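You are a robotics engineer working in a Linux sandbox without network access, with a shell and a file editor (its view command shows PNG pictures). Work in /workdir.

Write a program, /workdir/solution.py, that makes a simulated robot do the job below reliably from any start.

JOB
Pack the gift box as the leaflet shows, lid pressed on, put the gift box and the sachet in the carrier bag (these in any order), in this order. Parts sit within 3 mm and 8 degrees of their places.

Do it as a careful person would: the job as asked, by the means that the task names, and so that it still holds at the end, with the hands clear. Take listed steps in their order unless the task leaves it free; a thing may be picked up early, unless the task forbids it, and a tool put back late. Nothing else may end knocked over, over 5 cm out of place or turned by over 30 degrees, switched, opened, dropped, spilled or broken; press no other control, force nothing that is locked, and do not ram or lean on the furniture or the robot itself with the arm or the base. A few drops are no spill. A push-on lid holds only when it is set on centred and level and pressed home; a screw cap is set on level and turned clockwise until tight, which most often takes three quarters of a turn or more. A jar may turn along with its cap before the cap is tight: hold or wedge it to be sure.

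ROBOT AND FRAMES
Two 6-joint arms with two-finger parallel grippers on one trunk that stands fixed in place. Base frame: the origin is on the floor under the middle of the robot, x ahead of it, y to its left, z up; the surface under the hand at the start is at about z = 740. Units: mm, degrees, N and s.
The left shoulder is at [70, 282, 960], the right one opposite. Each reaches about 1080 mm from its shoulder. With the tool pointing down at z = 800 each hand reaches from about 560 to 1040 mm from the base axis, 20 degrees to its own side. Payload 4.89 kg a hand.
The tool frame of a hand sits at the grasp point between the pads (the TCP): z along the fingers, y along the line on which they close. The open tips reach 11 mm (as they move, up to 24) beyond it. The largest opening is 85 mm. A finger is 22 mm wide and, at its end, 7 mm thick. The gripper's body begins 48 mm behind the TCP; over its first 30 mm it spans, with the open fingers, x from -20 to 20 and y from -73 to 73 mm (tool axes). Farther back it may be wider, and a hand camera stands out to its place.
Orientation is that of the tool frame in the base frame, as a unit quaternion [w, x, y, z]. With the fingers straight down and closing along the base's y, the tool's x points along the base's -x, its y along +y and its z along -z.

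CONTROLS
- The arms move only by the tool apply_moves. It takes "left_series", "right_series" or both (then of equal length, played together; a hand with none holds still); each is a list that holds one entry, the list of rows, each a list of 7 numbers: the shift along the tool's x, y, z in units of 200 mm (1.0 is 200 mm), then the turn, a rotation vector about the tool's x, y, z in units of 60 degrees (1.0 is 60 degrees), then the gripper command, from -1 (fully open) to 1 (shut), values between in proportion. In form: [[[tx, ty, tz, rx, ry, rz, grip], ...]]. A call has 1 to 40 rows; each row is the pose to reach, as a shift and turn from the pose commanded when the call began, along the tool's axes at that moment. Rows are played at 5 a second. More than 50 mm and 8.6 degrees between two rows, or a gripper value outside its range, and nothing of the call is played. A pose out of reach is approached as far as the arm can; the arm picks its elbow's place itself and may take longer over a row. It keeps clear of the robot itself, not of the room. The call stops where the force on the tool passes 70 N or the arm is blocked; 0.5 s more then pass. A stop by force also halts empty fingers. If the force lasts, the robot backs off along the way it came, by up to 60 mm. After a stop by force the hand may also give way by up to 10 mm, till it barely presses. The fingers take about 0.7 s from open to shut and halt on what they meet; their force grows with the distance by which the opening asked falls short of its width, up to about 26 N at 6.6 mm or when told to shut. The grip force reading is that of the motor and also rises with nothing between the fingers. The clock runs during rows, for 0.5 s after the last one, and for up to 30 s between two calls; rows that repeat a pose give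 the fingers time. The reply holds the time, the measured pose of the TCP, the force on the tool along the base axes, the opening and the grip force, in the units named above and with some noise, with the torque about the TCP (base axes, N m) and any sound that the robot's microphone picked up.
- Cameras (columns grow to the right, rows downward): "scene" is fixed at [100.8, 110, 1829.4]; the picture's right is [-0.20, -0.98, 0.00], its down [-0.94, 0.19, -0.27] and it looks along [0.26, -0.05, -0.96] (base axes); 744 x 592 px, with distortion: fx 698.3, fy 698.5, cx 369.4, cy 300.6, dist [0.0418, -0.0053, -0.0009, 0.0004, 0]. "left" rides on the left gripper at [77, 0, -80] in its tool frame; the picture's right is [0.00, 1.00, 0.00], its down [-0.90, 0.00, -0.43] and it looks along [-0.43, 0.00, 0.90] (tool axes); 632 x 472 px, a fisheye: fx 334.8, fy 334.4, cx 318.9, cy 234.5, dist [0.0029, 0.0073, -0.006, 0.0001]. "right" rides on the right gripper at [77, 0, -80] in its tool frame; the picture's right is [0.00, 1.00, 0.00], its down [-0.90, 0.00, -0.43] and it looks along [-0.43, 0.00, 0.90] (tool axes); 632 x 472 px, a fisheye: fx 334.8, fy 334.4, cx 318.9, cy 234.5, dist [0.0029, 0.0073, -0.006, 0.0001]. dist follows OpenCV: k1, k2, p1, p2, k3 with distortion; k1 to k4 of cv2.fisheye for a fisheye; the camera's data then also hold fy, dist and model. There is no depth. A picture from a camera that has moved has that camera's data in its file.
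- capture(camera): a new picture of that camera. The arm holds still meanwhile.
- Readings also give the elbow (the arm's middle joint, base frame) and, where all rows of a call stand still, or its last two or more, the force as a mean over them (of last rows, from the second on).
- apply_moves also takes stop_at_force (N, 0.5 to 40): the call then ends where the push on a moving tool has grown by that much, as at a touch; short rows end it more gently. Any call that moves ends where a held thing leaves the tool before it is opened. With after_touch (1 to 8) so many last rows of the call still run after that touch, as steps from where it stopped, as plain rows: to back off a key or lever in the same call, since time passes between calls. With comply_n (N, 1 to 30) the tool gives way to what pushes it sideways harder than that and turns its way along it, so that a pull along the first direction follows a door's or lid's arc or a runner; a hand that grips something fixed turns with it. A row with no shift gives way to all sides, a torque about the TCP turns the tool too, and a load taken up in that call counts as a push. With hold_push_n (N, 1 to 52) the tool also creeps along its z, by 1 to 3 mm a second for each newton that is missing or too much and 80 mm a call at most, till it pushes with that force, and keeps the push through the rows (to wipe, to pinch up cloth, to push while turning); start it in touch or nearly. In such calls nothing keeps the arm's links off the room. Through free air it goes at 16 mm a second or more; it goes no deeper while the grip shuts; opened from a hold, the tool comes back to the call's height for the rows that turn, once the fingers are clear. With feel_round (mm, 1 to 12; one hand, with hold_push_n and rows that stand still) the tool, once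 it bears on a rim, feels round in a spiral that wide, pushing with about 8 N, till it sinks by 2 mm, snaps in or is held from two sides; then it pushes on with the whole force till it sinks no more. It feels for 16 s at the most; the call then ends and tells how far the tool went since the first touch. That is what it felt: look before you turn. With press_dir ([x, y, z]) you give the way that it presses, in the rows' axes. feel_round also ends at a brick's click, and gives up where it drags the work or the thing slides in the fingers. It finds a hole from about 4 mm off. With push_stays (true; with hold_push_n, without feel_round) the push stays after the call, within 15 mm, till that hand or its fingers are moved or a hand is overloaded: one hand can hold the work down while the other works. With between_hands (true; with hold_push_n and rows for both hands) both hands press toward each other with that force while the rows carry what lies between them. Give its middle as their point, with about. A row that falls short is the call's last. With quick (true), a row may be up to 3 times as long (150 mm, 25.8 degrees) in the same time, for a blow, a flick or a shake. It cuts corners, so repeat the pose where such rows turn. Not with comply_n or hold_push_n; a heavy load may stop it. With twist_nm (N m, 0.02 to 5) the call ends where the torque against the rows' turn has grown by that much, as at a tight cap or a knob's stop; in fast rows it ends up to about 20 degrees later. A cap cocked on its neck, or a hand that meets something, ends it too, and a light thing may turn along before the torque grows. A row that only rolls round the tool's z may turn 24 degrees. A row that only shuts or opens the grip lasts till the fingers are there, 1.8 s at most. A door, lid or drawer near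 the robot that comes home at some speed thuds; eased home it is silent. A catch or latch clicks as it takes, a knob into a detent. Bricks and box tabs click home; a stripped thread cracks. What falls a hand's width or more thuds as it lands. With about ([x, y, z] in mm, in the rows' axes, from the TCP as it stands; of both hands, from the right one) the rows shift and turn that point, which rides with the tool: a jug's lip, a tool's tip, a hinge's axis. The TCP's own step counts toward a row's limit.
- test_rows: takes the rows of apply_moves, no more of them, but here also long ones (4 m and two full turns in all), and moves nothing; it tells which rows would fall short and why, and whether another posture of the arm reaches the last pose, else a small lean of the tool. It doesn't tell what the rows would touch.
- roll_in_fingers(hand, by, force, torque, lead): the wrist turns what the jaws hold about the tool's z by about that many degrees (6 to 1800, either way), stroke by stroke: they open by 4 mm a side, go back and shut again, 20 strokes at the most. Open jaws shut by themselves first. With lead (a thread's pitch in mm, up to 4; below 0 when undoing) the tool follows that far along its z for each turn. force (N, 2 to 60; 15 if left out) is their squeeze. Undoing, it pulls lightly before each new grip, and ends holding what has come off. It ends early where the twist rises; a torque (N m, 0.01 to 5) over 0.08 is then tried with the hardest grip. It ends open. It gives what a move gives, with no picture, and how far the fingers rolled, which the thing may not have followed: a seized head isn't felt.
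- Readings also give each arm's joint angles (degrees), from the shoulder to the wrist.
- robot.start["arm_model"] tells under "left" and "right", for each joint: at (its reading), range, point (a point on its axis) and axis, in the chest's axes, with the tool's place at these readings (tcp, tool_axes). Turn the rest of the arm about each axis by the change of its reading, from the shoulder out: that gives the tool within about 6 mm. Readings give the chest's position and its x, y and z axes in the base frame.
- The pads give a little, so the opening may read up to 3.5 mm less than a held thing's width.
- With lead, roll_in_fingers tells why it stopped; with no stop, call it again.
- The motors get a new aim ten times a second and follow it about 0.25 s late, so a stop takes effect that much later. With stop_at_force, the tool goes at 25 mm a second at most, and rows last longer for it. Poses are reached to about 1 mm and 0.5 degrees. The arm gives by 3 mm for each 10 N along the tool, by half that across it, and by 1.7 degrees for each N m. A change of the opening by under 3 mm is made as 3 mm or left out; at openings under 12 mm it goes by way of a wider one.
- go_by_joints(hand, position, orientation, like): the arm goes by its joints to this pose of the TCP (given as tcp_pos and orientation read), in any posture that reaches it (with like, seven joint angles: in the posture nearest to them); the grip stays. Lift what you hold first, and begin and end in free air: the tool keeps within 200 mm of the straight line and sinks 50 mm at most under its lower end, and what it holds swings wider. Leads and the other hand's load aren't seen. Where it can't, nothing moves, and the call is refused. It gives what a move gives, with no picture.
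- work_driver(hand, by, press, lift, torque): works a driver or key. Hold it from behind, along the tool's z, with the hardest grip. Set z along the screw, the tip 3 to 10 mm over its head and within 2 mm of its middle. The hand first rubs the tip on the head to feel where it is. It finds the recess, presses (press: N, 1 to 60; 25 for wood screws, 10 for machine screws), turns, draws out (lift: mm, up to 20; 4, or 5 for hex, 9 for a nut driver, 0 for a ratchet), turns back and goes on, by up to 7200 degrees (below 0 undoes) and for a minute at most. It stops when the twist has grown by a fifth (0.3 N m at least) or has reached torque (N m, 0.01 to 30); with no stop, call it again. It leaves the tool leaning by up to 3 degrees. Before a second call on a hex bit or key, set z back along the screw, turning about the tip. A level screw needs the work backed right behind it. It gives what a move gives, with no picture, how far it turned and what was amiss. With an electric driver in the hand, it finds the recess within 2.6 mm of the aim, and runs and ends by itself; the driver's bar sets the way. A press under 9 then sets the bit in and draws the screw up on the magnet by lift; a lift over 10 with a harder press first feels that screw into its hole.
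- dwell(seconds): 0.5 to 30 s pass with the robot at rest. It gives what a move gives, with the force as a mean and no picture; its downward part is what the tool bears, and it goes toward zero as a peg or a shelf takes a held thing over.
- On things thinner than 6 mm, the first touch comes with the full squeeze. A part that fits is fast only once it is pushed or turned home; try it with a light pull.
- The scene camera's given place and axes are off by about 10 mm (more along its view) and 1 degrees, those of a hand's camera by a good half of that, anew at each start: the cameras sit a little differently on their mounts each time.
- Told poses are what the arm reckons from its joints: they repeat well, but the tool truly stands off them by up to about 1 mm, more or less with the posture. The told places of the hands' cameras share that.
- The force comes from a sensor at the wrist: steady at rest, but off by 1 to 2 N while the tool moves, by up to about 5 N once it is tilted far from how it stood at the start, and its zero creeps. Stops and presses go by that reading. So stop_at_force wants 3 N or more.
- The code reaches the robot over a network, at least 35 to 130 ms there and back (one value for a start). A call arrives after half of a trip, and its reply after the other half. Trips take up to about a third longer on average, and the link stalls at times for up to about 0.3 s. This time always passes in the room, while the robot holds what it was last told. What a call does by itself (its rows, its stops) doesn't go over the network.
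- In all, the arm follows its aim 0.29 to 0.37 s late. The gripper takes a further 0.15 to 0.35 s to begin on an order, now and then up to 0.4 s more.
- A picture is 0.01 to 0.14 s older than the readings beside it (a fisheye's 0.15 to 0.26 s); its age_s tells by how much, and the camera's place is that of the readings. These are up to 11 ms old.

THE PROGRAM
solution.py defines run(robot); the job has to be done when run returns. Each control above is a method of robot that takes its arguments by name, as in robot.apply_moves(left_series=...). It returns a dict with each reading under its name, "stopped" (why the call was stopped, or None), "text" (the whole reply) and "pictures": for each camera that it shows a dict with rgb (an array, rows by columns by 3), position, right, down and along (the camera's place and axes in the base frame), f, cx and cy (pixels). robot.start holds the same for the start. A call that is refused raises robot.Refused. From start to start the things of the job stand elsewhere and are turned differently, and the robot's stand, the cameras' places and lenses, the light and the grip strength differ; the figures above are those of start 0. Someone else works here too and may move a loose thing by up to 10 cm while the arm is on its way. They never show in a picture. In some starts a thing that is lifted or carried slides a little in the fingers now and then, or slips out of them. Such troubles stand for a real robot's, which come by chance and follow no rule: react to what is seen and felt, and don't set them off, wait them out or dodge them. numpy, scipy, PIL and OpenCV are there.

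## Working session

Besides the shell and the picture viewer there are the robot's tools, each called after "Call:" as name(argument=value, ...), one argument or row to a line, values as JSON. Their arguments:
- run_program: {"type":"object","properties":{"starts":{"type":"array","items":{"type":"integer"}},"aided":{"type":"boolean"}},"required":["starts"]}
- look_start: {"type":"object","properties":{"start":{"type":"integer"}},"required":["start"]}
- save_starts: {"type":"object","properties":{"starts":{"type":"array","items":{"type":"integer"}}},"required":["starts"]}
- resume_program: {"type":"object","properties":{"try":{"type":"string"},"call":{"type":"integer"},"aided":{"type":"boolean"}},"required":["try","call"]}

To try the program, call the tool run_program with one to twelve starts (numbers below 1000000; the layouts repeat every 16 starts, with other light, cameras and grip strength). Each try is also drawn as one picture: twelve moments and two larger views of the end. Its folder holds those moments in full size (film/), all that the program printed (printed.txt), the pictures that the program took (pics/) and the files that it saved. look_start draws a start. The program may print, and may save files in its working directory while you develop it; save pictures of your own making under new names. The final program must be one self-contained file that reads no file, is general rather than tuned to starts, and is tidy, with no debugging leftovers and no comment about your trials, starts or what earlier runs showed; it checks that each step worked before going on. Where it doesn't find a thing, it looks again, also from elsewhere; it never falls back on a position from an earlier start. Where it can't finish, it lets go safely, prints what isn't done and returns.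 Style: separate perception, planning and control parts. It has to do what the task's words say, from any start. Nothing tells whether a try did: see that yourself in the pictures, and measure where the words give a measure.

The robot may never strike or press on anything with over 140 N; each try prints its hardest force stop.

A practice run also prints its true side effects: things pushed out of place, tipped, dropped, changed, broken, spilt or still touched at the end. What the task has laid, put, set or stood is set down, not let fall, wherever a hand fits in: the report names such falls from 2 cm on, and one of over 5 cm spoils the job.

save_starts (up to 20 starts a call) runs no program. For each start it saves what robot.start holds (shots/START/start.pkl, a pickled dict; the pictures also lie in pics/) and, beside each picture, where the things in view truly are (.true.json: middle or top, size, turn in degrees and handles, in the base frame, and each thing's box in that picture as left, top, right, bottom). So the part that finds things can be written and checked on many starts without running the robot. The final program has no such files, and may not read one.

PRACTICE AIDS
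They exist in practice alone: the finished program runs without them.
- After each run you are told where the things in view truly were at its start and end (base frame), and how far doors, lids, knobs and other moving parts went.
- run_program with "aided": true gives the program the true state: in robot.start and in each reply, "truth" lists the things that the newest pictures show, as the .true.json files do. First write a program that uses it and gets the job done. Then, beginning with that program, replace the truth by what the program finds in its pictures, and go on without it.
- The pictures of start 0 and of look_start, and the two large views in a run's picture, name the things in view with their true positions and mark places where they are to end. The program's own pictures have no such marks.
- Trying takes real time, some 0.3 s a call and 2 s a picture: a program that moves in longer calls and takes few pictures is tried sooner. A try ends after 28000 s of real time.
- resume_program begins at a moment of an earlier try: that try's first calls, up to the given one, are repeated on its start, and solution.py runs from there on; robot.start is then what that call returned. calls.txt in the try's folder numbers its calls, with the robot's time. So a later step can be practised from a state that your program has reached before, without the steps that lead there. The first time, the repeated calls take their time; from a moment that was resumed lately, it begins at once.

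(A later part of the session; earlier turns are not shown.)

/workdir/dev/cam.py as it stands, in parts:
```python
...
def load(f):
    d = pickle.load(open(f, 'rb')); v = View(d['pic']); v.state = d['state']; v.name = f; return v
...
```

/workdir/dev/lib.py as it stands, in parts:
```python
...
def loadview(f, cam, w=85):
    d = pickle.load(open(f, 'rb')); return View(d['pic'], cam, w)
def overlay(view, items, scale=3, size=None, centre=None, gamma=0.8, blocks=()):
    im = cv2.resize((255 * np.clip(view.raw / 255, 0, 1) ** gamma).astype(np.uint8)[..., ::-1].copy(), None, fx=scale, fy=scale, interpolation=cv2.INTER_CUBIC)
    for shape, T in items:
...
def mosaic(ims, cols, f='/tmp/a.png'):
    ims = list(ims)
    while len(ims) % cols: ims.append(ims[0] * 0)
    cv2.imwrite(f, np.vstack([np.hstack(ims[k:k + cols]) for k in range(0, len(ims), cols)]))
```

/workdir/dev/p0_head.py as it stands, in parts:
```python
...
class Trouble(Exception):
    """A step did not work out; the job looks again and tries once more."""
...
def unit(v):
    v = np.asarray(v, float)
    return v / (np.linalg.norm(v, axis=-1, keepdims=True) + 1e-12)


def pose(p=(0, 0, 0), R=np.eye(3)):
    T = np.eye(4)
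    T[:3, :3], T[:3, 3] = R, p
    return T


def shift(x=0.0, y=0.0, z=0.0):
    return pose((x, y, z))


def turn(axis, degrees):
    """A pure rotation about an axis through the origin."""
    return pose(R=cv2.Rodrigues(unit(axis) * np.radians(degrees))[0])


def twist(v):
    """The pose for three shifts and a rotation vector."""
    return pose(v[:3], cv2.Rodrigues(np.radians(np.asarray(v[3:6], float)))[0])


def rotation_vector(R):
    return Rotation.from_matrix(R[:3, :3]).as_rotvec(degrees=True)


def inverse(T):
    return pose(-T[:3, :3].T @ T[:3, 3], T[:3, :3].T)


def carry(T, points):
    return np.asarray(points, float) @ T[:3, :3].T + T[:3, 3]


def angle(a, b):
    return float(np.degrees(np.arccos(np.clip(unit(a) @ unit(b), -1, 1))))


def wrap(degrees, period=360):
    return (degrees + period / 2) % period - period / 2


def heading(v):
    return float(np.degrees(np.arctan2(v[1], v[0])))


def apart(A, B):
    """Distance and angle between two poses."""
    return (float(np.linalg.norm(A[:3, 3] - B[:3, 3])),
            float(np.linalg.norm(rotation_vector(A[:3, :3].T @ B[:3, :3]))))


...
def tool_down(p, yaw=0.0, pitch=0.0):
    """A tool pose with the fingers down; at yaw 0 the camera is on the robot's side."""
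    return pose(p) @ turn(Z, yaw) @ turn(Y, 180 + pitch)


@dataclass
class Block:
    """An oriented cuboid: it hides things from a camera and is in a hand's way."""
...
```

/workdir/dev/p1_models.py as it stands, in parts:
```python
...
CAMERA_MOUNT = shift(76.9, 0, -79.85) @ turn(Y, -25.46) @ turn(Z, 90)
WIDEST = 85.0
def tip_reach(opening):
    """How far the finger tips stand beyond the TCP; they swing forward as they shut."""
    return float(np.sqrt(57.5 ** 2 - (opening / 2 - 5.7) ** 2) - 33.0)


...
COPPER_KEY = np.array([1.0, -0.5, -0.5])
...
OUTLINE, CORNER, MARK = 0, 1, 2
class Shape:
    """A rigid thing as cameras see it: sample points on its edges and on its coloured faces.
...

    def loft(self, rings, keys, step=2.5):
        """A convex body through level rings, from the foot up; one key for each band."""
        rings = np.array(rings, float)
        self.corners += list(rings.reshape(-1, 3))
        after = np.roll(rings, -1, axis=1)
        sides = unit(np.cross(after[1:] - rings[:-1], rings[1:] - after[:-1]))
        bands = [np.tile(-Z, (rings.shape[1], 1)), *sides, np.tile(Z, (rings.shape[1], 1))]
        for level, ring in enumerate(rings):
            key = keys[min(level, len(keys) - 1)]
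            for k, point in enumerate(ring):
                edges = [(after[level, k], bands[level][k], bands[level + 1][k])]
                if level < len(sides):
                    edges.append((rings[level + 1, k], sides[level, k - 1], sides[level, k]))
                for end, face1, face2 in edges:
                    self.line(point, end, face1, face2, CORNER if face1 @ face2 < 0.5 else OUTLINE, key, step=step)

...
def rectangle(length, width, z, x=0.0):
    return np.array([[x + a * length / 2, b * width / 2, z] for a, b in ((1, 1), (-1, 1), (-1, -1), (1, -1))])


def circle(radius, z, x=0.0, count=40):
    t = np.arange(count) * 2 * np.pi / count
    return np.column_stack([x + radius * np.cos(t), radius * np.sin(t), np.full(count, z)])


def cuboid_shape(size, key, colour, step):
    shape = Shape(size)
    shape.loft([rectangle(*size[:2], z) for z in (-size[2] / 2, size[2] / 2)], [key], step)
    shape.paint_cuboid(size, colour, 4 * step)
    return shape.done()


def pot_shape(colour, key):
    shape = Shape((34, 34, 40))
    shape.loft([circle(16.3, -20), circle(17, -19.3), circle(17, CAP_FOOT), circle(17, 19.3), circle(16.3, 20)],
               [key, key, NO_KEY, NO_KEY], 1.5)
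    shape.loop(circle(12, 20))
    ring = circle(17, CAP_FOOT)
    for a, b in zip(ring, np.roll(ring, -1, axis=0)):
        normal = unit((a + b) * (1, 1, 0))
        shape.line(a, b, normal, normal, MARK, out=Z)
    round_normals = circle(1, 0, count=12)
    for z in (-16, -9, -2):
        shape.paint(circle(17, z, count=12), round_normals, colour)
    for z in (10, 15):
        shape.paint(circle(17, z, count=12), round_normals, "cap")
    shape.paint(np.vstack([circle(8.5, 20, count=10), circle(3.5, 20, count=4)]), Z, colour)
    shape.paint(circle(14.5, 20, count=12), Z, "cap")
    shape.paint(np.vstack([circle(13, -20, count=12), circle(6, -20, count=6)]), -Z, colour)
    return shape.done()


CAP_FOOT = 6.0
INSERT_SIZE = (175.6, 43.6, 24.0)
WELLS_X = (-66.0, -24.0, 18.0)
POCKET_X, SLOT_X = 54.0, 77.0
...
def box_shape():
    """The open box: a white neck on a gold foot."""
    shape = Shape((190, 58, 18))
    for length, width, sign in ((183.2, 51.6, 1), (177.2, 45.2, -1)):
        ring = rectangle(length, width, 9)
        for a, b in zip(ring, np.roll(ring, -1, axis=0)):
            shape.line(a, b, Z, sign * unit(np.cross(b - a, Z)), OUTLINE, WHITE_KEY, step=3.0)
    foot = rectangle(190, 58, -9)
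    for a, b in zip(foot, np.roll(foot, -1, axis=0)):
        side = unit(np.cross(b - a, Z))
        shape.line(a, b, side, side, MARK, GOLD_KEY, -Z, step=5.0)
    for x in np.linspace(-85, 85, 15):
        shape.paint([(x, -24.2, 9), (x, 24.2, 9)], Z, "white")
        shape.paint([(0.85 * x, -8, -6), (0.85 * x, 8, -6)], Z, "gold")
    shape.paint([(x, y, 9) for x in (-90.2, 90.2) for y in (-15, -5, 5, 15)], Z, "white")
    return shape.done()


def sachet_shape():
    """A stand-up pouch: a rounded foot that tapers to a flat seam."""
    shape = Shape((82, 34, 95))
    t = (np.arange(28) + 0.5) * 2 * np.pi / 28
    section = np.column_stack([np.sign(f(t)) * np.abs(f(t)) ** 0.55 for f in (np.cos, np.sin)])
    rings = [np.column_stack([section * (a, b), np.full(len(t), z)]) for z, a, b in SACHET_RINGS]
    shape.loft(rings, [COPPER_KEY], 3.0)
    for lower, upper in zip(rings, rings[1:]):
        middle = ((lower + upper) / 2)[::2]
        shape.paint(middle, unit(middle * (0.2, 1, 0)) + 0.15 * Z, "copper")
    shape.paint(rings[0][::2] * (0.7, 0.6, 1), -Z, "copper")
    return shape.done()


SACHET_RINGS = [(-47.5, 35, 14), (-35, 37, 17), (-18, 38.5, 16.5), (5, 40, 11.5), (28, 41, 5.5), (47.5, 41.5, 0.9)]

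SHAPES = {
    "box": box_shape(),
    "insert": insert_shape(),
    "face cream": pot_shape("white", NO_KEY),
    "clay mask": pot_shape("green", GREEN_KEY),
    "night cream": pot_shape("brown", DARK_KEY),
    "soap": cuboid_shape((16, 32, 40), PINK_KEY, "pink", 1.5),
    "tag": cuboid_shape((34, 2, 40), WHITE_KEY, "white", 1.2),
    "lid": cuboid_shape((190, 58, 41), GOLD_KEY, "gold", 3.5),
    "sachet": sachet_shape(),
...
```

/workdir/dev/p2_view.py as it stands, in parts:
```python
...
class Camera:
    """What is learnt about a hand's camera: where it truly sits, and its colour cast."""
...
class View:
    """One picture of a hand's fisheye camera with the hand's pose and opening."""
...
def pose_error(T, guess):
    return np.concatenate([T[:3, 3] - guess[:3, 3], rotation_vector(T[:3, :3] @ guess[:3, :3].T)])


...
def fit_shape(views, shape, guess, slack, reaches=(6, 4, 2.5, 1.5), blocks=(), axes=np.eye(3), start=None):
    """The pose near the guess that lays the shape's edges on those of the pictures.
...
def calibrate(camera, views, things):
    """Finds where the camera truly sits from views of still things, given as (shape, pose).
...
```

View /tmp/a.png

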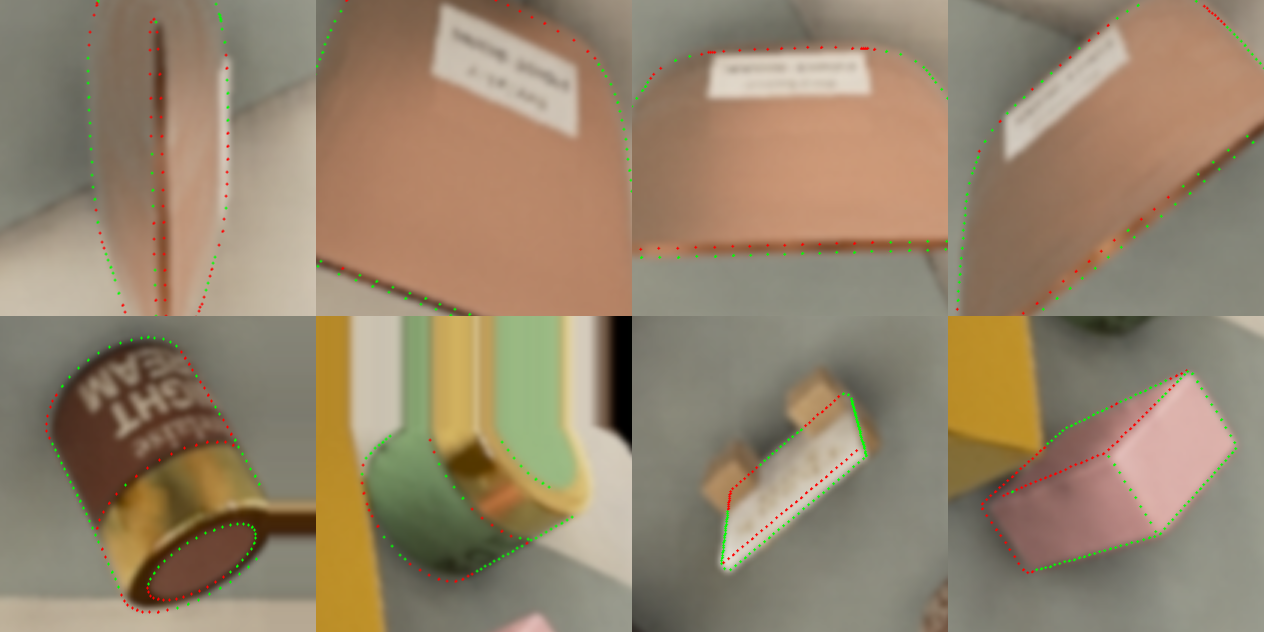

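```bash
cd /workdir; python3 - <<'EOF'
s=open('dev/p1_models.py').read()
s=s.replace("""[circle(16.3, -20), circle(17, -19.3), circle(17, CAP_FOOT), circle(17, 19.3), circle(16.3, 20)]""","""[circle(15.6, -19.8), circle(17, -18.4), circle(16.95, CAP_FOOT), circle(16.8, 18.6), circle(15.6, 19.8)]""")
s=s.replace("circle(12, 20))","circle(11.55, 20))").replace("CAP_FOOT = 6.0","CAP_FOOT = 7.2")
s=s.replace("WELLS_X = (-66.0, -24.0, 18.0)","WELLS_X = (-65.85, -23.8, 18.3)")
s=s.replace("((183.2, 51.6, 1), (177.2, 45.2, -1))","((183.4, 51.4, 1), (177.2, 45.0, -1))")
s=s.replace("""def cuboid_shape(size, key, colour, step):
    shape = Shape(size)
    shape.loft([rectangle(*size[:2], z) for z in (-size[2] / 2, size[2] / 2)], [key], step)
""","""def cuboid_shape(size, key, colour, step, rounding=0.0, creases=True):
    shape = Shape(size)
    length, width, height = np.array(size) - rounding
    shape.loft([rectangle(length, width, z) for z in (-height / 2, height / 2)], [key], step, creases)
""")
s=s.replace("def loft(self, rings, keys, step=2.5):","def loft(self, rings, keys, step=2.5, creases=True):")
s=s.replace("""                    self.line(point, end, face1, face2, CORNER if face1 @ face2 < 0.5 else OUTLINE, key, step=step)""","""                    kind = CORNER if creases and face1 @ face2 < 0.5 else OUTLINE
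                    self.line(point, end, face1, face2, kind, key, step=step)""")
s=s.replace('"pink", 1.5)','"pink", 1.5, rounding=0.6)').replace('"white", 1.2)','"white", 1.2, creases=False)').replace('"gold", 3.5)','"gold", 3.5, rounding=0.2)')
s=s.replace("[COPPER_KEY], 3.0)","[COPPER_KEY], 3.0, creases=False)")
s=s.replace("[(-47.5, 35, 14), (-35, 37, 17), (-18, 38.5, 16.5), (5, 40, 11.5), (28, 41, 5.5), (47.5, 41.5, 0.9)]","[(-47.5, 35, 15.8), (-35, 37.4, 16.9), (-18, 38.8, 15.8), (5, 39.9, 11), (28, 40.6, 5.6), (47.5, 41, 1)]")
open('dev/p1_models.py','w').write(s)
EOF
cat > dev/p6_control.py <<'EOF'

# ======================================================================================
# Control
# ======================================================================================

class Dropped(Trouble):
    """What the hand held has left it."""


def eased(start, end, step, turn_step=7.5, spin=None):
    """Poses on a straight line that start and end gently; step is the most mm for a row."""
    between, degrees = orientation_path(start, end, spin)
    length = np.linalg.norm(end[:3, 3] - start[:3, 3])
    count = int(np.ceil(max(length / step, degrees / turn_step, 1e-3) * 1.5))
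    t = np.arange(1, count + 1) / count
    return [pose(start[:3, 3] + s * (end[:3, 3] - start[:3, 3]), between(s)) for s in t * t * (3 - 2 * t)]


def as_rows(base, poses, grip):
    """Rows for apply_moves or test_rows; the turns run on smoothly past half a turn."""
    rows, last = [], np.zeros(3)
    for T in poses:
        relative = inverse(base) @ T
        turning = rotation_vector(relative)
        last = min((turning, turning - 360 * unit(turning)), key=lambda v: np.linalg.norm(v - last))
        rows.append([*map(float, relative[:3, 3] / 200), *map(float, last / 60), grip])
    return rows


class Hand:
    """One arm with its gripper and its camera."""

    def __init__(self, robot, side, readings):
        self.robot, self.side, self.readings = robot, side, readings
        self.camera = Camera()
        self.grip = float(np.clip(1 - 2 * self.opening / WIDEST, -1, 1))

    @property
    def T(self):
        w, x, y, z = self.readings[self.side + "_orientation"]
        return pose(self.readings[self.side + "_tcp_pos"], Rotation.from_quat([x, y, z, w]).as_matrix())

    @property
    def opening(self):
        return float(self.readings[self.side + "_opening"])

    @property
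    def squeeze(self):
        return float(self.readings[self.side + "_gripper_force"])

    @property
    def force(self):
        return np.array(self.readings[self.side + "_ft_force"], float)

    @property
    def joints(self):
        return np.array(self.readings[self.side + "_joint angles"], float)

    def _send(self, rows, **options):
        try:
            reply = self.robot.apply_moves(**{self.side + "_series": [rows]}, **options)
        except self.robot.Refused as refusal:
            raise Trouble(f"a move was refused: {refusal}") from refusal
        self.readings.update({key: value for key, value in reply.items() if key != "pictures"})
        return reply["stopped"]

    def play(self, poses, base=None, **options):
        """Goes through the poses; returns why the robot stopped early, or None."""
        base = self.T if base is None else base
        while poses:
            count = 1
            while count < min(40, len(poses)) and apart(base, poses[count])[1] < 150:
                count += 1
            stopped = self._send(as_rows(base, poses[:count], self.grip), **options)
            if stopped:
                return stopped
            base, poses = poses[count - 1], poses[count:]
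        return None

    def glide(self, T, step=30.0, base=None):
        base = self.T if base is None else base
        return self.play(eased(base, T, step) + [T, T], base)

    def feel(self, T, force, step=2.0, base=None):
        """Goes slowly to T, or till something pushes back with that force; True at a touch."""
        base = self.T if base is None else base
        between, degrees = orientation_path(base, T)
        count = int(np.ceil(max(apart(base, T)[0] / step, degrees / 3, 1)))
        line = [pose(base[:3, 3] + s * (T[:3, 3] - base[:3, 3]), between(s)) for s in np.arange(1, count + 1) / count]
        return self.play(line + [T], base, stop_at_force=force)

    def fingers(self, opening):
        self.grip = float(np.clip(1 - 2 * opening / WIDEST, -1, 1))
        return self._send([[0.0] * 6 + [self.grip]] * 2)

    def look(self):
        picture = self.robot.capture(camera=self.side)["pictures"][self.side]
        return View(picture, self.camera, self.opening)

EOF
python3 - <<'EOF'
s=open('/workdir/dev/p0_head.py').read()
s=s.replace('''@dataclass
class Block:''','''def lean_and_yaw(T):
    """A tool's orientation as its lean from straight down (a rotation vector) and its yaw."""
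    lean = unit(np.cross(-Z, T[:3, 2])) * angle(-Z, T[:3, 2])
    return lean, heading(-(twist([0, 0, 0, *-lean]) @ T)[:3, 0])


def orientation_path(start, end, spin=None):
    """Orientations between two tool poses as a function of 0..1, and the degrees on the way.

    Of the two ways round the vertical, the one nearer to spin is taken.
    """
    (lean0, yaw0), (lean1, yaw1) = lean_and_yaw(start), lean_and_yaw(end)
    yawing = (spin or 0) + wrap(yaw1 - yaw0 - (spin or 0))

    def between(s):
        return (twist([0, 0, 0, *(lean0 + s * (lean1 - lean0))]) @ tool_down((0, 0, 0), yaw0 + s * yawing))[:3, :3]

    return between, abs(yawing) + np.linalg.norm(lean1 - lean0)


@dataclass
class Block:''')
open('/workdir/dev/p0_head.py','w').write(s)
EOF
cat > dev/dbg.py <<'EOF'

# ---- development hooks ----
import pickle as _pk, time as _tm
np.set_printoptions(precision=2, suppress=True, linewidth=170)
_LOG = open('log.txt', 'w'); _N = [0, 0]; _T0 = _tm.time()
def LOG(*a):
    print(*a, file=_LOG, flush=True)
class _Spy:
    def __init__(s, r): s.r = r; s.start = r.start; s.Refused = r.Refused; s.last = dict(r.start)
    def __getattr__(s, name):
        def call(**kw):
            _N[0] += 1
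            rep = getattr(s.r, name)(**kw)
            if name == 'capture':
                c = kw['camera']; p = dict(rep['pictures'][c]); rgb = np.asarray(p.pop('rgb'))
                p['png'] = cv2.imencode('.png', rgb)[1]
                _pk.dump({'pic': p, 'opening': s.last.get(c + '_opening'), 'side': c, 'truth': rep.get('truth')}, open('v%03d.pkl' % _N[0], 'wb'))
                LOG('#%d' % _N[0], 'capture', c)
            elif name == 'test_rows':
                if 'every row' not in rep['text']: LOG('#%d' % _N[0], 'test', rep['text'][:200])
            else:
                s.last.update(rep)
                h = 'left' if 'left_series' in kw or kw.get('hand') == 'left' else 'right'
                extra = [l for l in rep['text'].split('\n') if not l.startswith(('left', 'right', 'chest', 'clock')) or 'short' in l]
                LOG('#%d' % _N[0], 't%.1f' % rep['clock'], h, {k: v for k, v in kw.items() if 'series' not in k} or '', rep[h + '_tcp_pos'], 'F', rep[h + '_ft_force'], 'w', rep[h + '_opening'], rep[h + '_gripper_force'], rep['stopped'] or '', extra or '')
            return rep
        return call
_run = run
def run(robot):
    try: _run(_Spy(robot))
    finally: LOG('real', round(_tm.time() - _T0))
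EOF
cat > dev/mech.py <<'EOF'

NAMES = {'gift box': 'box', 'black box insert': 'insert', 'mini face cream pot': 'face cream', 'mini clay mask pot': 'clay mask', 'mini night cream pot': 'night cream', 'pink guest soap': 'soap', 'small thank-you tag': 'tag', 'gold box lid': 'lid', 'sachet': 'sachet', 'carrier bag': 'bag'}
def run(robot):
    rd = {k: v for k, v in robot.start.items() if k != 'pictures'}
    L, R = Hand(robot, 'left', rd), Hand(robot, 'right', rd)
    W = {NAMES[t['name']]: pose(t['centre']) @ turn(Z, t.get('yaw', -90)) for t in robot.start['truth'] if t['name'] in NAMES}
    def go(h, T, top=900):
        a = h.T.copy(); a[2, 3] = max(a[2, 3], top); b = T.copy(); b[2, 3] = max(T[2, 3], top)
        spin = lean_and_yaw(T)[1] - lean_and_yaw(a)[1]
        h.play(eased(h.T, a, 40) + eased(a, b, 45, spin=spin) + eased(b, T, 35) + [T, T])
    def viewpose(tgt, yaw, pitch, d):
        T = tool_down((0, 0, 0), yaw, pitch)
        return pose(tgt - carry(T, CAMERA_MOUNT[:3, 3] + d * unit([-0.3, 0, 0.95]))) @ T
    def cal(h, sg):
        mid = (W['insert'][:3, 3] + W['box'][:3, 3]) / 2; V = []
        for yaw, pitch, d in [(-85 * sg, 15, 270), (-85 * sg, -10, 190), (0, -20, 260), (0, 15, 210), (80 * sg, 10, 240)]:
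            go(h, viewpose(mid, yaw, pitch, d)); V.append(h.look())
        P, s = calibrate(h.camera, V, [(SHAPES[n], W[n]) for n in ('insert', 'box')])
        W['insert'], W['box'] = P; h.camera.margin = 2
        LOG('cal', pose_error(h.camera.correction, np.eye(4)), s, P[0][:3, 3], P[1][:3, 3])
    go(L, tool_down((380, 420, 1050))); cal(R, -1); go(R, tool_down((350, -400, 1100)), 1100); cal(L, 1)
    def grasp(tip, closing, width):
        z = -Z; y = np.array(closing, float)
        return pose(np.array(tip) - tip_reach(width) * z, np.column_stack([np.cross(y, z), y, z]))
    def choose(Ts, yaw): return min(Ts, key=lambda T: abs(wrap(lean_and_yaw(T)[1] - yaw)))
    def pick(h, n, tips, closings, width, opening, yaw, shut=0):
        G = min([grasp(t, c, width) for t, c in zip(tips, closings)], key=lambda G: abs(wrap(lean_and_yaw(W[n] @ G)[1] - yaw)))
        h.fingers(max(opening, 60))
        go(h, W[n] @ G @ shift(z=-75)); v1 = h.look()
        sh = SHAPES[n if n != 'pack' else 'lid']
        f = fit_shape([v1], sh, W[n], [5, 5, 1.5, 4, 4, 4], (10, 6, 4, 2.5, 1.5)); W[n] = f.T; LOG(n, 'hover', f.T[:3, 3], f.support)
        h.glide(W[n] @ G @ shift(z=-30)); v2 = h.look()
        f = fit_shape([v1, v2], sh, W[n], [5, 5, 1.5, 4, 4, 4]); W[n] = f.T; LOG(n, 'near', f.T[:3, 3], f.support, rotation_vector(f.T))
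        h.fingers(opening)
        h.feel(W[n] @ G, 6, 4); h.fingers(shut)
        held = inverse(h.T) @ W[n]
        h.glide(shift(z=45) @ h.T, 15); v = h.look()
        f = fit_shape([v], sh, v.tool @ held, [3, 0.5, 1.5, 1, 5, 1], axes=v.tool[:3, :3])
        LOG(n, 'held', pose_error(inverse(v.tool) @ f.T, held), f.support, f.spread)
        return inverse(v.tool) @ f.T
    def place(h, n, held, base, rels, yaw, depth, opening, force=5):
        rel = min(rels, key=lambda r: abs(wrap(lean_and_yaw(W[base] @ r @ inverse(held))[1] - yaw)))
        V = []
        for up in ([(0, 0, depth + 55), (0, 0, depth + 6)] if n != 'lid' else [(0, 75, depth + 30), (0, 40, depth + 8)]):
            go(h, W[base] @ pose(up) @ rel @ inverse(held), 0 if V else 900); v = h.look(); V.append(v)
            f = fit_shape([v], SHAPES[n], v.tool @ held, [3, 0.5, 1.5, 1, 5, 1], axes=v.tool[:3, :3])
            LOG(n, 'held', pose_error(inverse(v.tool) @ f.T, held), f.support); held = inverse(v.tool) @ f.T
            bl = [Block(f.T, SHAPES[n].size / 2)] + [Block(W[k], SHAPES[k].size / 2) for k in done if k != base and k != 'insert']
            f = fit_shape([v], SHAPES[base], W[base], [3, 3, 0.5, 0.3, 0.3, 2], blocks=bl)
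            LOG(base, 'seen', pose_error(f.T, W[base]), f.support, f.count, f.spread); W[base] = f.T
        goal = W[base] @ rel @ inverse(held)
        h.glide(shift(z=depth + 3) @ goal, 15, v.tool); LOG('err', pose_error(h.T, shift(z=depth + 3) @ goal))
        h.glide(shift(z=depth + 3) @ goal, 15); LOG('err', pose_error(h.T, shift(z=depth + 3) @ goal))
        st = h.feel(shift(z=-5) @ goal, force); LOG(n, 'seated', pose_error(h.T, goal), st)
        if n == 'lid':
            h.look()
            h.play([h.T] * 10, hold_push_n=15); LOG(n, 'pushed', pose_error(h.T, goal))
            h.play([h.T] * 10, hold_push_n=28); LOG(n, 'pushed', pose_error(h.T, goal))
        h.fingers(opening); h.glide(h.T @ shift(z=-60), 15); h.fingers(70); v = h.look()
        f = fit_shape([v], SHAPES[n], W[base] @ rel, [3, 3, 3, 3, 3, 3]); W[n] = f.T; done.append(n)
        LOG(n, 'check', pose_error(inverse(W[base]) @ f.T, rel), f.support)
    done = []
    two = [np.eye(4), turn(Z, 180)]
    held = pick(L, 'insert', [(-2.75, 0, -1)] * 2, [X, -X], 14, 28, 0)
    place(L, 'insert', held, 'box', [shift(z=6) @ r for r in two[:1]], 0, 15, 24)
    ring = [turn(Z, a) for a in range(0, 360, 5)]
    for n, x in zip(['face cream', 'clay mask', 'night cream'], WELLS_X):
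        held = pick(L, n, [(0, 0, 6.5)] * 72, [r[:3, 0] for r in ring], 34, 52, 0)
        place(L, n, held, 'insert', [shift(x, 0, 8) @ r for r in ring], -90, 24, 44)
    held = pick(L, 'soap', [(0, 0, 6.5)] * 2, [Y, -Y], 32, 50, 0)
    place(L, 'soap', held, 'insert', [shift(POCKET_X, 0, 8) @ r for r in two], 90, 24, 42)
    held = pick(L, 'tag', [(0, 0, 10)] * 2, [Y, -Y], 2, 16, -80)
    place(L, 'tag', held, 'insert', [shift(SLOT_X, 0, 8) @ turn(Z, 90) @ r for r in two], 0, 24, 12.5, 4)
    held = pick(L, 'lid', [(10, 0, 2), (-10, 0, 2)], [-Y, Y], 58, 72, -90)
    place(L, 'lid', held, 'insert', [shift(0, 0, 12) @ r for r in two], -90, 40, 68)
    go(L, tool_down((380, 420, 1050)))
    go(R, tool_down((400, -100, 1050), 0), 1100); R.look()
    _pk.dump((W, L.camera.correction, R.camera.correction), open('state.pkl', 'wb'))
EOF
sed -i "s/^def loadview.*/def loadview(f, cam, w=85):/" dev/lib.py; python3 - <<'EOF'
s=open('/workdir/dev/lib.py').read()
s=s.replace("d = pickle.load(open(f, 'rb')); return View(d['pic'], cam, w)","""d = pickle.load(open(f, 'rb'))
    if 'png' in d['pic']: d['pic']['rgb'] = cv2.imdecode(d['pic']['png'], 1)
    v = View(d['pic'], cam[d['side']] if isinstance(cam, dict) else cam, d.get('opening', w)); v.rgb = d['pic']['rgb']; v.truth = d.get('truth'); v.side = d.get('side'); return v""")
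open('/workdir/dev/lib.py','w').write(s)
EOF
cat dev/p[0-6]*_*.py dev/mech.py dev/dbg.py > solution.py; python3 -c "import solution"; rm -f log.txt
```

```text
(no output)
```

Call:
run_program(
  starts=[14],
  aided=true,
)

```text
start 14: the program ran to its end; ended at 344 s after 176 calls; force stops 0; side effects: none; picture: runs/004_start14/film.png
truly, at the start (base frame, mm): gift box middle [591.0, -43.0, 755.0], turned -88.0 degrees; black box insert middle [511.0, -45.0, 758.0], turned -88.0 degrees; mini face cream pot middle [477.0, 194.0, 766.0], turned -74.0 degrees; mini clay mask pot middle [439.0, 72.0, 766.0], turned -83.0 degrees; mini night cream pot middle [619.0, 118.0, 766.0], turned -6.0 degrees; pink guest soap middle [357.0, 112.0, 748.0], turned 125.0 degrees; small thank-you tag middle [502.0, 100.0, 766.0], turned -88.0 degrees; gold box lid middle [402.0, -93.0, 767.0], turned -76.0 degrees; carrier bag middle [531.0, -372.0, 802.0]; sachet middle [559.0, 289.0, 794.0], turned 156.0 degrees; lip balm leaflet middle [739.0, 25.0, 1480.0], turned -90.0 degrees
truly, at the end (base frame, mm): gift box middle [576.0, -47.0, 755.0], turned -98.0 degrees; black box insert middle [575.0, -47.0, 762.0], turned -98.0 degrees; mini face cream pot middle [585.0, 17.0, 770.0], turned -173.0 degrees; mini clay mask pot middle [579.0, -24.0, 770.0], turned -180.0 degrees; mini night cream pot middle [573.0, -65.0, 770.0], turned -104.0 degrees; pink guest soap middle [363.0, 136.0, 748.0], turned 171.0 degrees; small thank-you tag middle [562.0, -124.0, 781.0], turned -13.0 degrees; gold box lid middle [662.0, -42.0, 775.0], turned -91.0 degrees; carrier bag middle [531.0, -372.0, 802.0]; sachet middle [563.0, 290.0, 794.0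], turned 155.0 degrees; gift kit board middle [516.0, 46.0, 751.0], turned -89.0 degrees; red tape gun middle [540.0, 677.0, 769.0], turned 10.0 degrees; gift box leaflet middle [772.0, -60.0, 873.0], turned -91.0 degrees
```

```bash
cd /workdir; grep -v capture runs/004_start14/log.txt | cut -c1-210 | awk '!/^#/ || /stop|force/' | head -120
```

```text
cal [ 0.75 -1.53 -3.33 -0.13  0.35 -0.49] [0.95 0.94 0.9  0.92 0.95] [511.   -46.94 758.3 ] [590.78 -44.2  755.29]
cal [-9.89  1.94 -4.26 -0.09  0.74  0.22] [0.93 0.91 0.93 0.96 0.96] [511.61 -45.56 757.6 ] [591.45 -43.27 754.6 ]
insert hover [511.7  -45.23 757.69] 0.9251205339233857
insert near [511.79 -45.12 757.84] 0.8749387364572083 [  0.32  -0.38 -88.13]
#29 t73.4 left {'stop_at_force': 6} [512.5, -42.7, 781.4] F [-0.2, 0.1, 0.3] w 28.3 0.0  
insert held [-0.05 -0.02 -0.42  0.09 -0.6   0.01] 0.8364479800085072 [0.1  0.14 0.14 0.19 0.32 0.12]
insert held [ 0.   -0.04  0.04 -0.04  0.03  0.01] 0.7963926578094799
box seen [-0.03  0.3  -0.01  0.01 -0.07  0.12] 0.8293813563762654 115 [0.17 0.32 0.35 0.3  0.29 0.16]
insert held [ 0.34 -0.   -0.02 -0.08  0.9  -0.06] 0.6763328190395291
box seen [ 0.39  0.07 -0.07  0.   -0.13 -0.14] 0.9210536890222573 101 [0.18 0.55 0.4  0.3  0.27 0.15]
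err [-0.37  0.12 -0.18  0.32  0.    0.14]
err [-0.27  0.22 -0.08 -0.26  0.11  0.14]
#39 t88.3 left {'stop_at_force': 5} [593.5, -40.5, 785.3] F [-1.0, -0.2, 1.5] w 6.5 20.5 stopped in row 11 (left hand): the force on the tool changed by as much as was asked; the commanded pose now lies on the 
insert seated [ 0.73 -0.18  1.62 -0.02 -0.    0.03] stopped in row 11 (left hand): the force on the tool changed by as much as was asked; the commanded pose now lies on the row's line, as far along as the tool 
insert check [ 0.66  0.56  1.54 -0.07  0.08  0.15] 0.775060146489428
face cream hover [477.37 193.96 766.78] 0.812554543754788
face cream near [476.7  193.8  768.03] 0.8315389765098754 [ -0.02   0.19 -74.28]
#50 t106.6 left {'stop_at_force': 6} [477.0, 193.3, 798.6] F [-0.5, -0.2, 0.5] w 51.6 0.0  
face cream held [ 0.04 -0.37  0.03 -0.1  -0.32  0.01] 0.9135152800863389 [0.33 0.14 0.49 0.4  0.49 1.  ]
face cream held [-0.12 -0.    0.31  0.21  0.31  0.02] 0.8699111584964909
insert seen [ 0.5  -0.5  -0.1   0.08 -0.01  0.13] 0.8446768448831095 168 [0.22 0.3  0.4  0.22 0.29 0.17]
face cream held [-0.1   0.02  0.13 -0.02  0.    0.02] 0.862838069636982
insert seen [ 0.06 -0.19  0.01  0.02 -0.   -0.11] 0.8305209357726895 188 [0.16 0.4  0.38 0.2  0.29 0.15]
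err [-0.02  0.02 -0.3   0.17 -0.11  0.11]
err [-0.12  0.02  0.3   0.25  0.13 -0.38]
#60 t125.9 left {'stop_at_force': 5} [591.0, 21.7, 802.6] F [-0.3, -0.4, 1.2] w 33.6 20.7 stopped in row 17 (left hand): the force on the tool changed by as much as was asked; the commanded pose now lies on the
face cream seated [ 0.48  0.22  1.4  -0.24  0.29  0.11] stopped in row 17 (left hand): the force on the tool changed by as much as was asked; the commanded pose now lies on the row's line, as far along as the t
face cream check [ 1.58 -0.04  1.13 -1.19 -1.85 -0.02] 0.7334217639032932
clay mask hover [439.08  71.53 766.75] 0.8352199981860285
clay mask near [438.8   71.53 767.54] 0.8189463257891126 [  0.2   -0.25 -83.21]
#71 t145.6 left {'stop_at_force': 6} [438.3, 71.0, 797.4] F [-0.3, 0.0, 0.7] w 52.4 0.1  
clay mask held [ 0.2  -0.23  0.05 -0.01 -0.2  -0.  ] 0.802741415667366 [0.51 0.17 0.55 0.46 0.71 1.  ]
clay mask held [ 0.12 -0.02  0.19  0.18  0.71  0.01] 0.7984466294940243
insert seen [-0.02  0.23  0.04  0.02  0.01  0.8 ] 0.7537743635582703 92 [0.43 0.23 0.48 0.29 0.3  0.44]
clay mask held [ 0.14 -0.01 -0.04  0.03  0.31  0.01] 0.7181637674505834
insert seen [-0.48 -0.23  0.09 -0.04 -0.02 -0.54] 0.8217288234554327 159 [0.16 0.22 0.31 0.24 0.29 0.14]
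err [-0.29 -0.24  0.15 -0.09 -0.16 -0.08]
err [-0.29 -0.24  0.15 -0.09 -0.16 -0.08]
#81 t164.6 left {'stop_at_force': 5} [590.8, -20.0, 801.5] F [-0.5, 0.0, 1.6] w 33.6 20.8 stopped in row 17 (left hand): the force on the tool changed by as much as was asked; the commanded pose now lies on the
clay mask seated [-0.39  0.06  1.15 -0.09 -0.16 -0.08] stopped in row 17 (left hand): the force on the tool changed by as much as was asked; the commanded pose now lies on the row's line, as far along as the to
clay mask check [ 0.66  0.32  1.25  1.48 -0.2   0.07] 0.629588995238886
night cream hover [620.06 117.41 766.22] 0.65615333641537
night cream near [619.95 117.5  766.63] 0.6381153309765889 [-1.85 -0.69 -6.34]
#92 t184.1 left {'stop_at_force': 6} [620.4, 118.4, 796.7] F [-0.3, -0.6, 0.9] w 52.8 0.1  
night cream held [ 0.19  0.12  0.25 -0.51  0.45  0.01] 0.6664822412501081 [0.41 0.18 0.6  0.51 0.63 1.  ]
night cream held [-0.15  0.05  0.   -0.12 -0.3   0.  ] 0.6463697874242467
insert seen [-0.5   0.17  0.1   0.   -0.    0.01] 0.78483199014412 112 [0.18 0.25 0.46 0.3  0.3  0.21]
night cream held [-0.12 -0.02  0.24  0.12  0.14 -0.01] 0.6510471222693504
insert seen [ 0.11 -0.59 -0.13  0.06 -0.01 -0.41] 0.7705261317289913 77 [0.18 0.23 0.34 0.27 0.3  0.21]
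err [-0.04  0.03 -0.76  0.29 -0.01 -0.05]
err [-0.04  0.23  0.04 -0.2   0.14 -0.05]
#102 t202.9 left {'stop_at_force': 5} [592.7, -63.5, 801.1] F [-0.3, -0.6, 1.9] w 34.0 20.8 stopped in row 17 (left hand): the force on the tool changed by as much as was asked; the commanded pose now lies on t
night cream seated [-0.04 -0.07  0.34  0.29 -0.01 -0.05] stopped in row 17 (left hand): the force on the tool changed by as much as was asked; the commanded pose now lies on the row's line, as far along as the 
night cream check [ 0.55  0.55  0.19 -0.56 -2.08 -0.03] 0.5393661368190251
soap hover [360.69 113.42 748.18] 0.35018338321614034
soap near [361.75 113.8  748.03] 0.36925393801637835 [ -2.37  -8.49 133.95]
#113 t221.0 left {'stop_at_force': 6} [359.7, 110.3, 777.6] F [-0.3, 0.2, 0.7] w 49.6 0.1  
#115 t228.2 left  [360.1, 110.2, 803.5] F [0.2, 0.5, 0.1] w 0.0 16.5 stopped in row 3 (left hand): the held thing left the tool; the commanded pose is now the measured one ['stopped in row 3 (left hand): the he
soap held [-0.24 -0.02 -0.    0.01 -0.06 -0.  ] 0.014695001928059757 [1.84 0.47 1.5  1.   4.96 1.  ]
soap held [0.94 0.06 0.14 0.03 0.9  0.03] 0.19995119333181013
insert seen [ 1.48  0.48  0.04 -0.01  0.01 -0.19] 0.7980378004218903 164 [0.27 0.26 0.46 0.29 0.3  0.27]
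soap held [ 2.78 -0.06  0.33 -0.03  2.71  0.08] 0.19068666453436614
insert seen [ 0.37  0.25 -0.09  0.04 -0.   -0.  ] 0.6642670568731208 109 [0.43 0.29 0.45 0.28 0.3  0.37]
err [ 0.1   0.35  0.61 -0.06  0.12 -0.44]
err [ 0.    0.15 -0.39 -0.14  0.02  0.04]
#123 t245.8 left {'stop_at_force': 5} [595.0, -96.1, 797.4] F [0.5, -0.3, 0.6] w 0.0 17.2  
soap seated [-0.6  -0.25 -4.69  0.35  0.03  0.04] None
soap check [-1.35 -0.21  0.88  0.21 -0.33  0.04] 0.050761585779409216
tag hover [505.12  99.25 766.07] 0.7424053164593403
tag near [505.22  98.99 765.89] 0.8124162204532052 [  1.11   1.38 -88.88]
#135 t270.7 left {'stop_at_force': 6} [505.7, 98.0, 800.1] F [0.0, -0.5, 1.1] w 16.1 0.1  
tag held [ 1.64  0.04  0.09  0.62 -0.84  0.17] 0.8528895141898725 [1.17 0.23 1.43 0.44 2.66 0.84]
tag held [-0.2   0.16 -0.12 -0.32  0.63  0.05] 0.9342645678918886
insert seen [ 2.03  0.18  0.02 -0.02 -0.   -0.01] 0.6267264712753197 150 [0.23 0.2  0.5  0.3  0.3  0.23]
tag held [-0.23  0.04 -0.05 -0.03 -0.42  0.18] 0.9397759594156656
insert seen [ 1.33 -0.9   0.02 -0.02  0.   -0.02] 0.5579513588775472 104 [0.26 0.23 0.5  0.3  0.3  0.23]
err [-0.07  0.43  0.11 -0.16 -0.1   0.21]
err [-0.07  0.33  0.11  0.41  0.37  0.21]
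#145 t287.1 left {'stop_at_force': 4} [601.4, -121.9, 827.5] F [-0.4, 0.1, 1.8] w 1.9 14.8 stopped in row 5 (left hand): the force on the tool changed by as much as was asked; the commanded pose now lies on the
tag seated [ 0.33 -0.07 23.31  0.41  0.37  0.21] stopped in row 5 (left hand): the force on the tool changed by as much as was asked; the commanded pose now lies on the row's line, as far along as the tool got
tag check [-1.23 -2.31 -0.34 -0.66  1.72 -3.09] 0.6862887758787812
lid hover [403.43 -91.97 766.87] 0.9632308164541219
lid near [403.57 -91.77 766.92] 0.9267967563554763 [  0.25  -0.05 -75.96]
#156 t305.5 left {'stop_at_force': 6} [401.0, -82.6, 788.3] F [0.0, 0.0, 1.3] w 70.8 0.0  
lid held [ 0.77  0.11  2.02  0.25 -0.52  0.35] 0.7332283257402836 [0.23 0.26 0.51 0.93 0.45 0.18]
lid held [ 0.3   0.22  0.43  0.17  0.48 -0.31] 0.7530012810358894
insert seen [-0.26  1.31  0.   -0.01 -0.    0.11] 0.44916134724680723 88 [0.49 0.26 0.5  0.3  0.3  0.49]
lid held [-0.06  0.09  0.12  0.03  0.01 -0.03] 0.8288160295842576
insert seen [-1.27  0.59  0.01  0.01 -0.    0.65] 0.5217654583459884 11 [1.97 0.48 0.5  0.3  0.3  1.38]
err [ 0.18  0.24  0.58  0.35 -0.17  0.09]
err [-0.52  0.14 -0.12  0.18 -0.18  0.09]
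#166 t322.3 left {'stop_at_force': 5} [594.2, -35.0, 833.9] F [0.7, 0.1, 2.2] w 55.9 19.5 stopped in row 7 (left hand): the force on the tool changed by as much as was asked; the commanded pose now lies on the 
lid seated [-0.52 -0.76 35.38 -0.4   0.54 -0.07] stopped in row 7 (left hand): the force on the tool changed by as much as was asked; the commanded pose now lies on the row's line, as far along as the tool got
lid pushed [-0.12 -0.56 33.48 -0.07  0.22  0.09]
lid pushed [ 1.78 -0.06 15.68 -0.31  0.3   0.25]
lid check [ 2.57 -1.16  0.74  0.44  1.77 -2.13] 0.23684020067279304
real 281
```

```bash
cd /workdir; grep -B1 -E "seen|check|held" runs/004_start14/log.txt | grep capture | tr '\n' ' '; cat > /tmp/t.py <<'EOF'
import sys; sys.path.insert(0,'/workdir/dev')
from lib import *
d='runs/004_start14/'
W,cl,cr=pickle.load(open(d+'state.pkl','rb')); cams={'left':Camera(cl,margin=2),'right':Camera(cr,margin=2)}
ims=[]
for n in map(int,sys.argv[1:]):
    v=loadview(d+'v%03d.pkl'%n,cams); im=v.rgb[...,::-1].copy(); cv2.putText(im,str(n),(30,30),0,1,(0,0,255),2); ims.append(im)
mosaic(ims,2)
EOF
python3 /tmp/t.py 36 99 140 142 161 163
```

```text
#32 capture left #34 capture left #36 capture left #43 capture left #53 capture left #55 capture left #57 capture left #64 capture left #74 capture left #76 capture left #78 capture left #85 capture left #95 capture left #97 capture left #99 capture left #106 capture left #116 capture left #118 capture left #120 capture left #127 capture left #138 capture left #140 capture left #142 capture left #149 capture left #159 capture left #161 capture left #163 capture left #173 capture left 
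```

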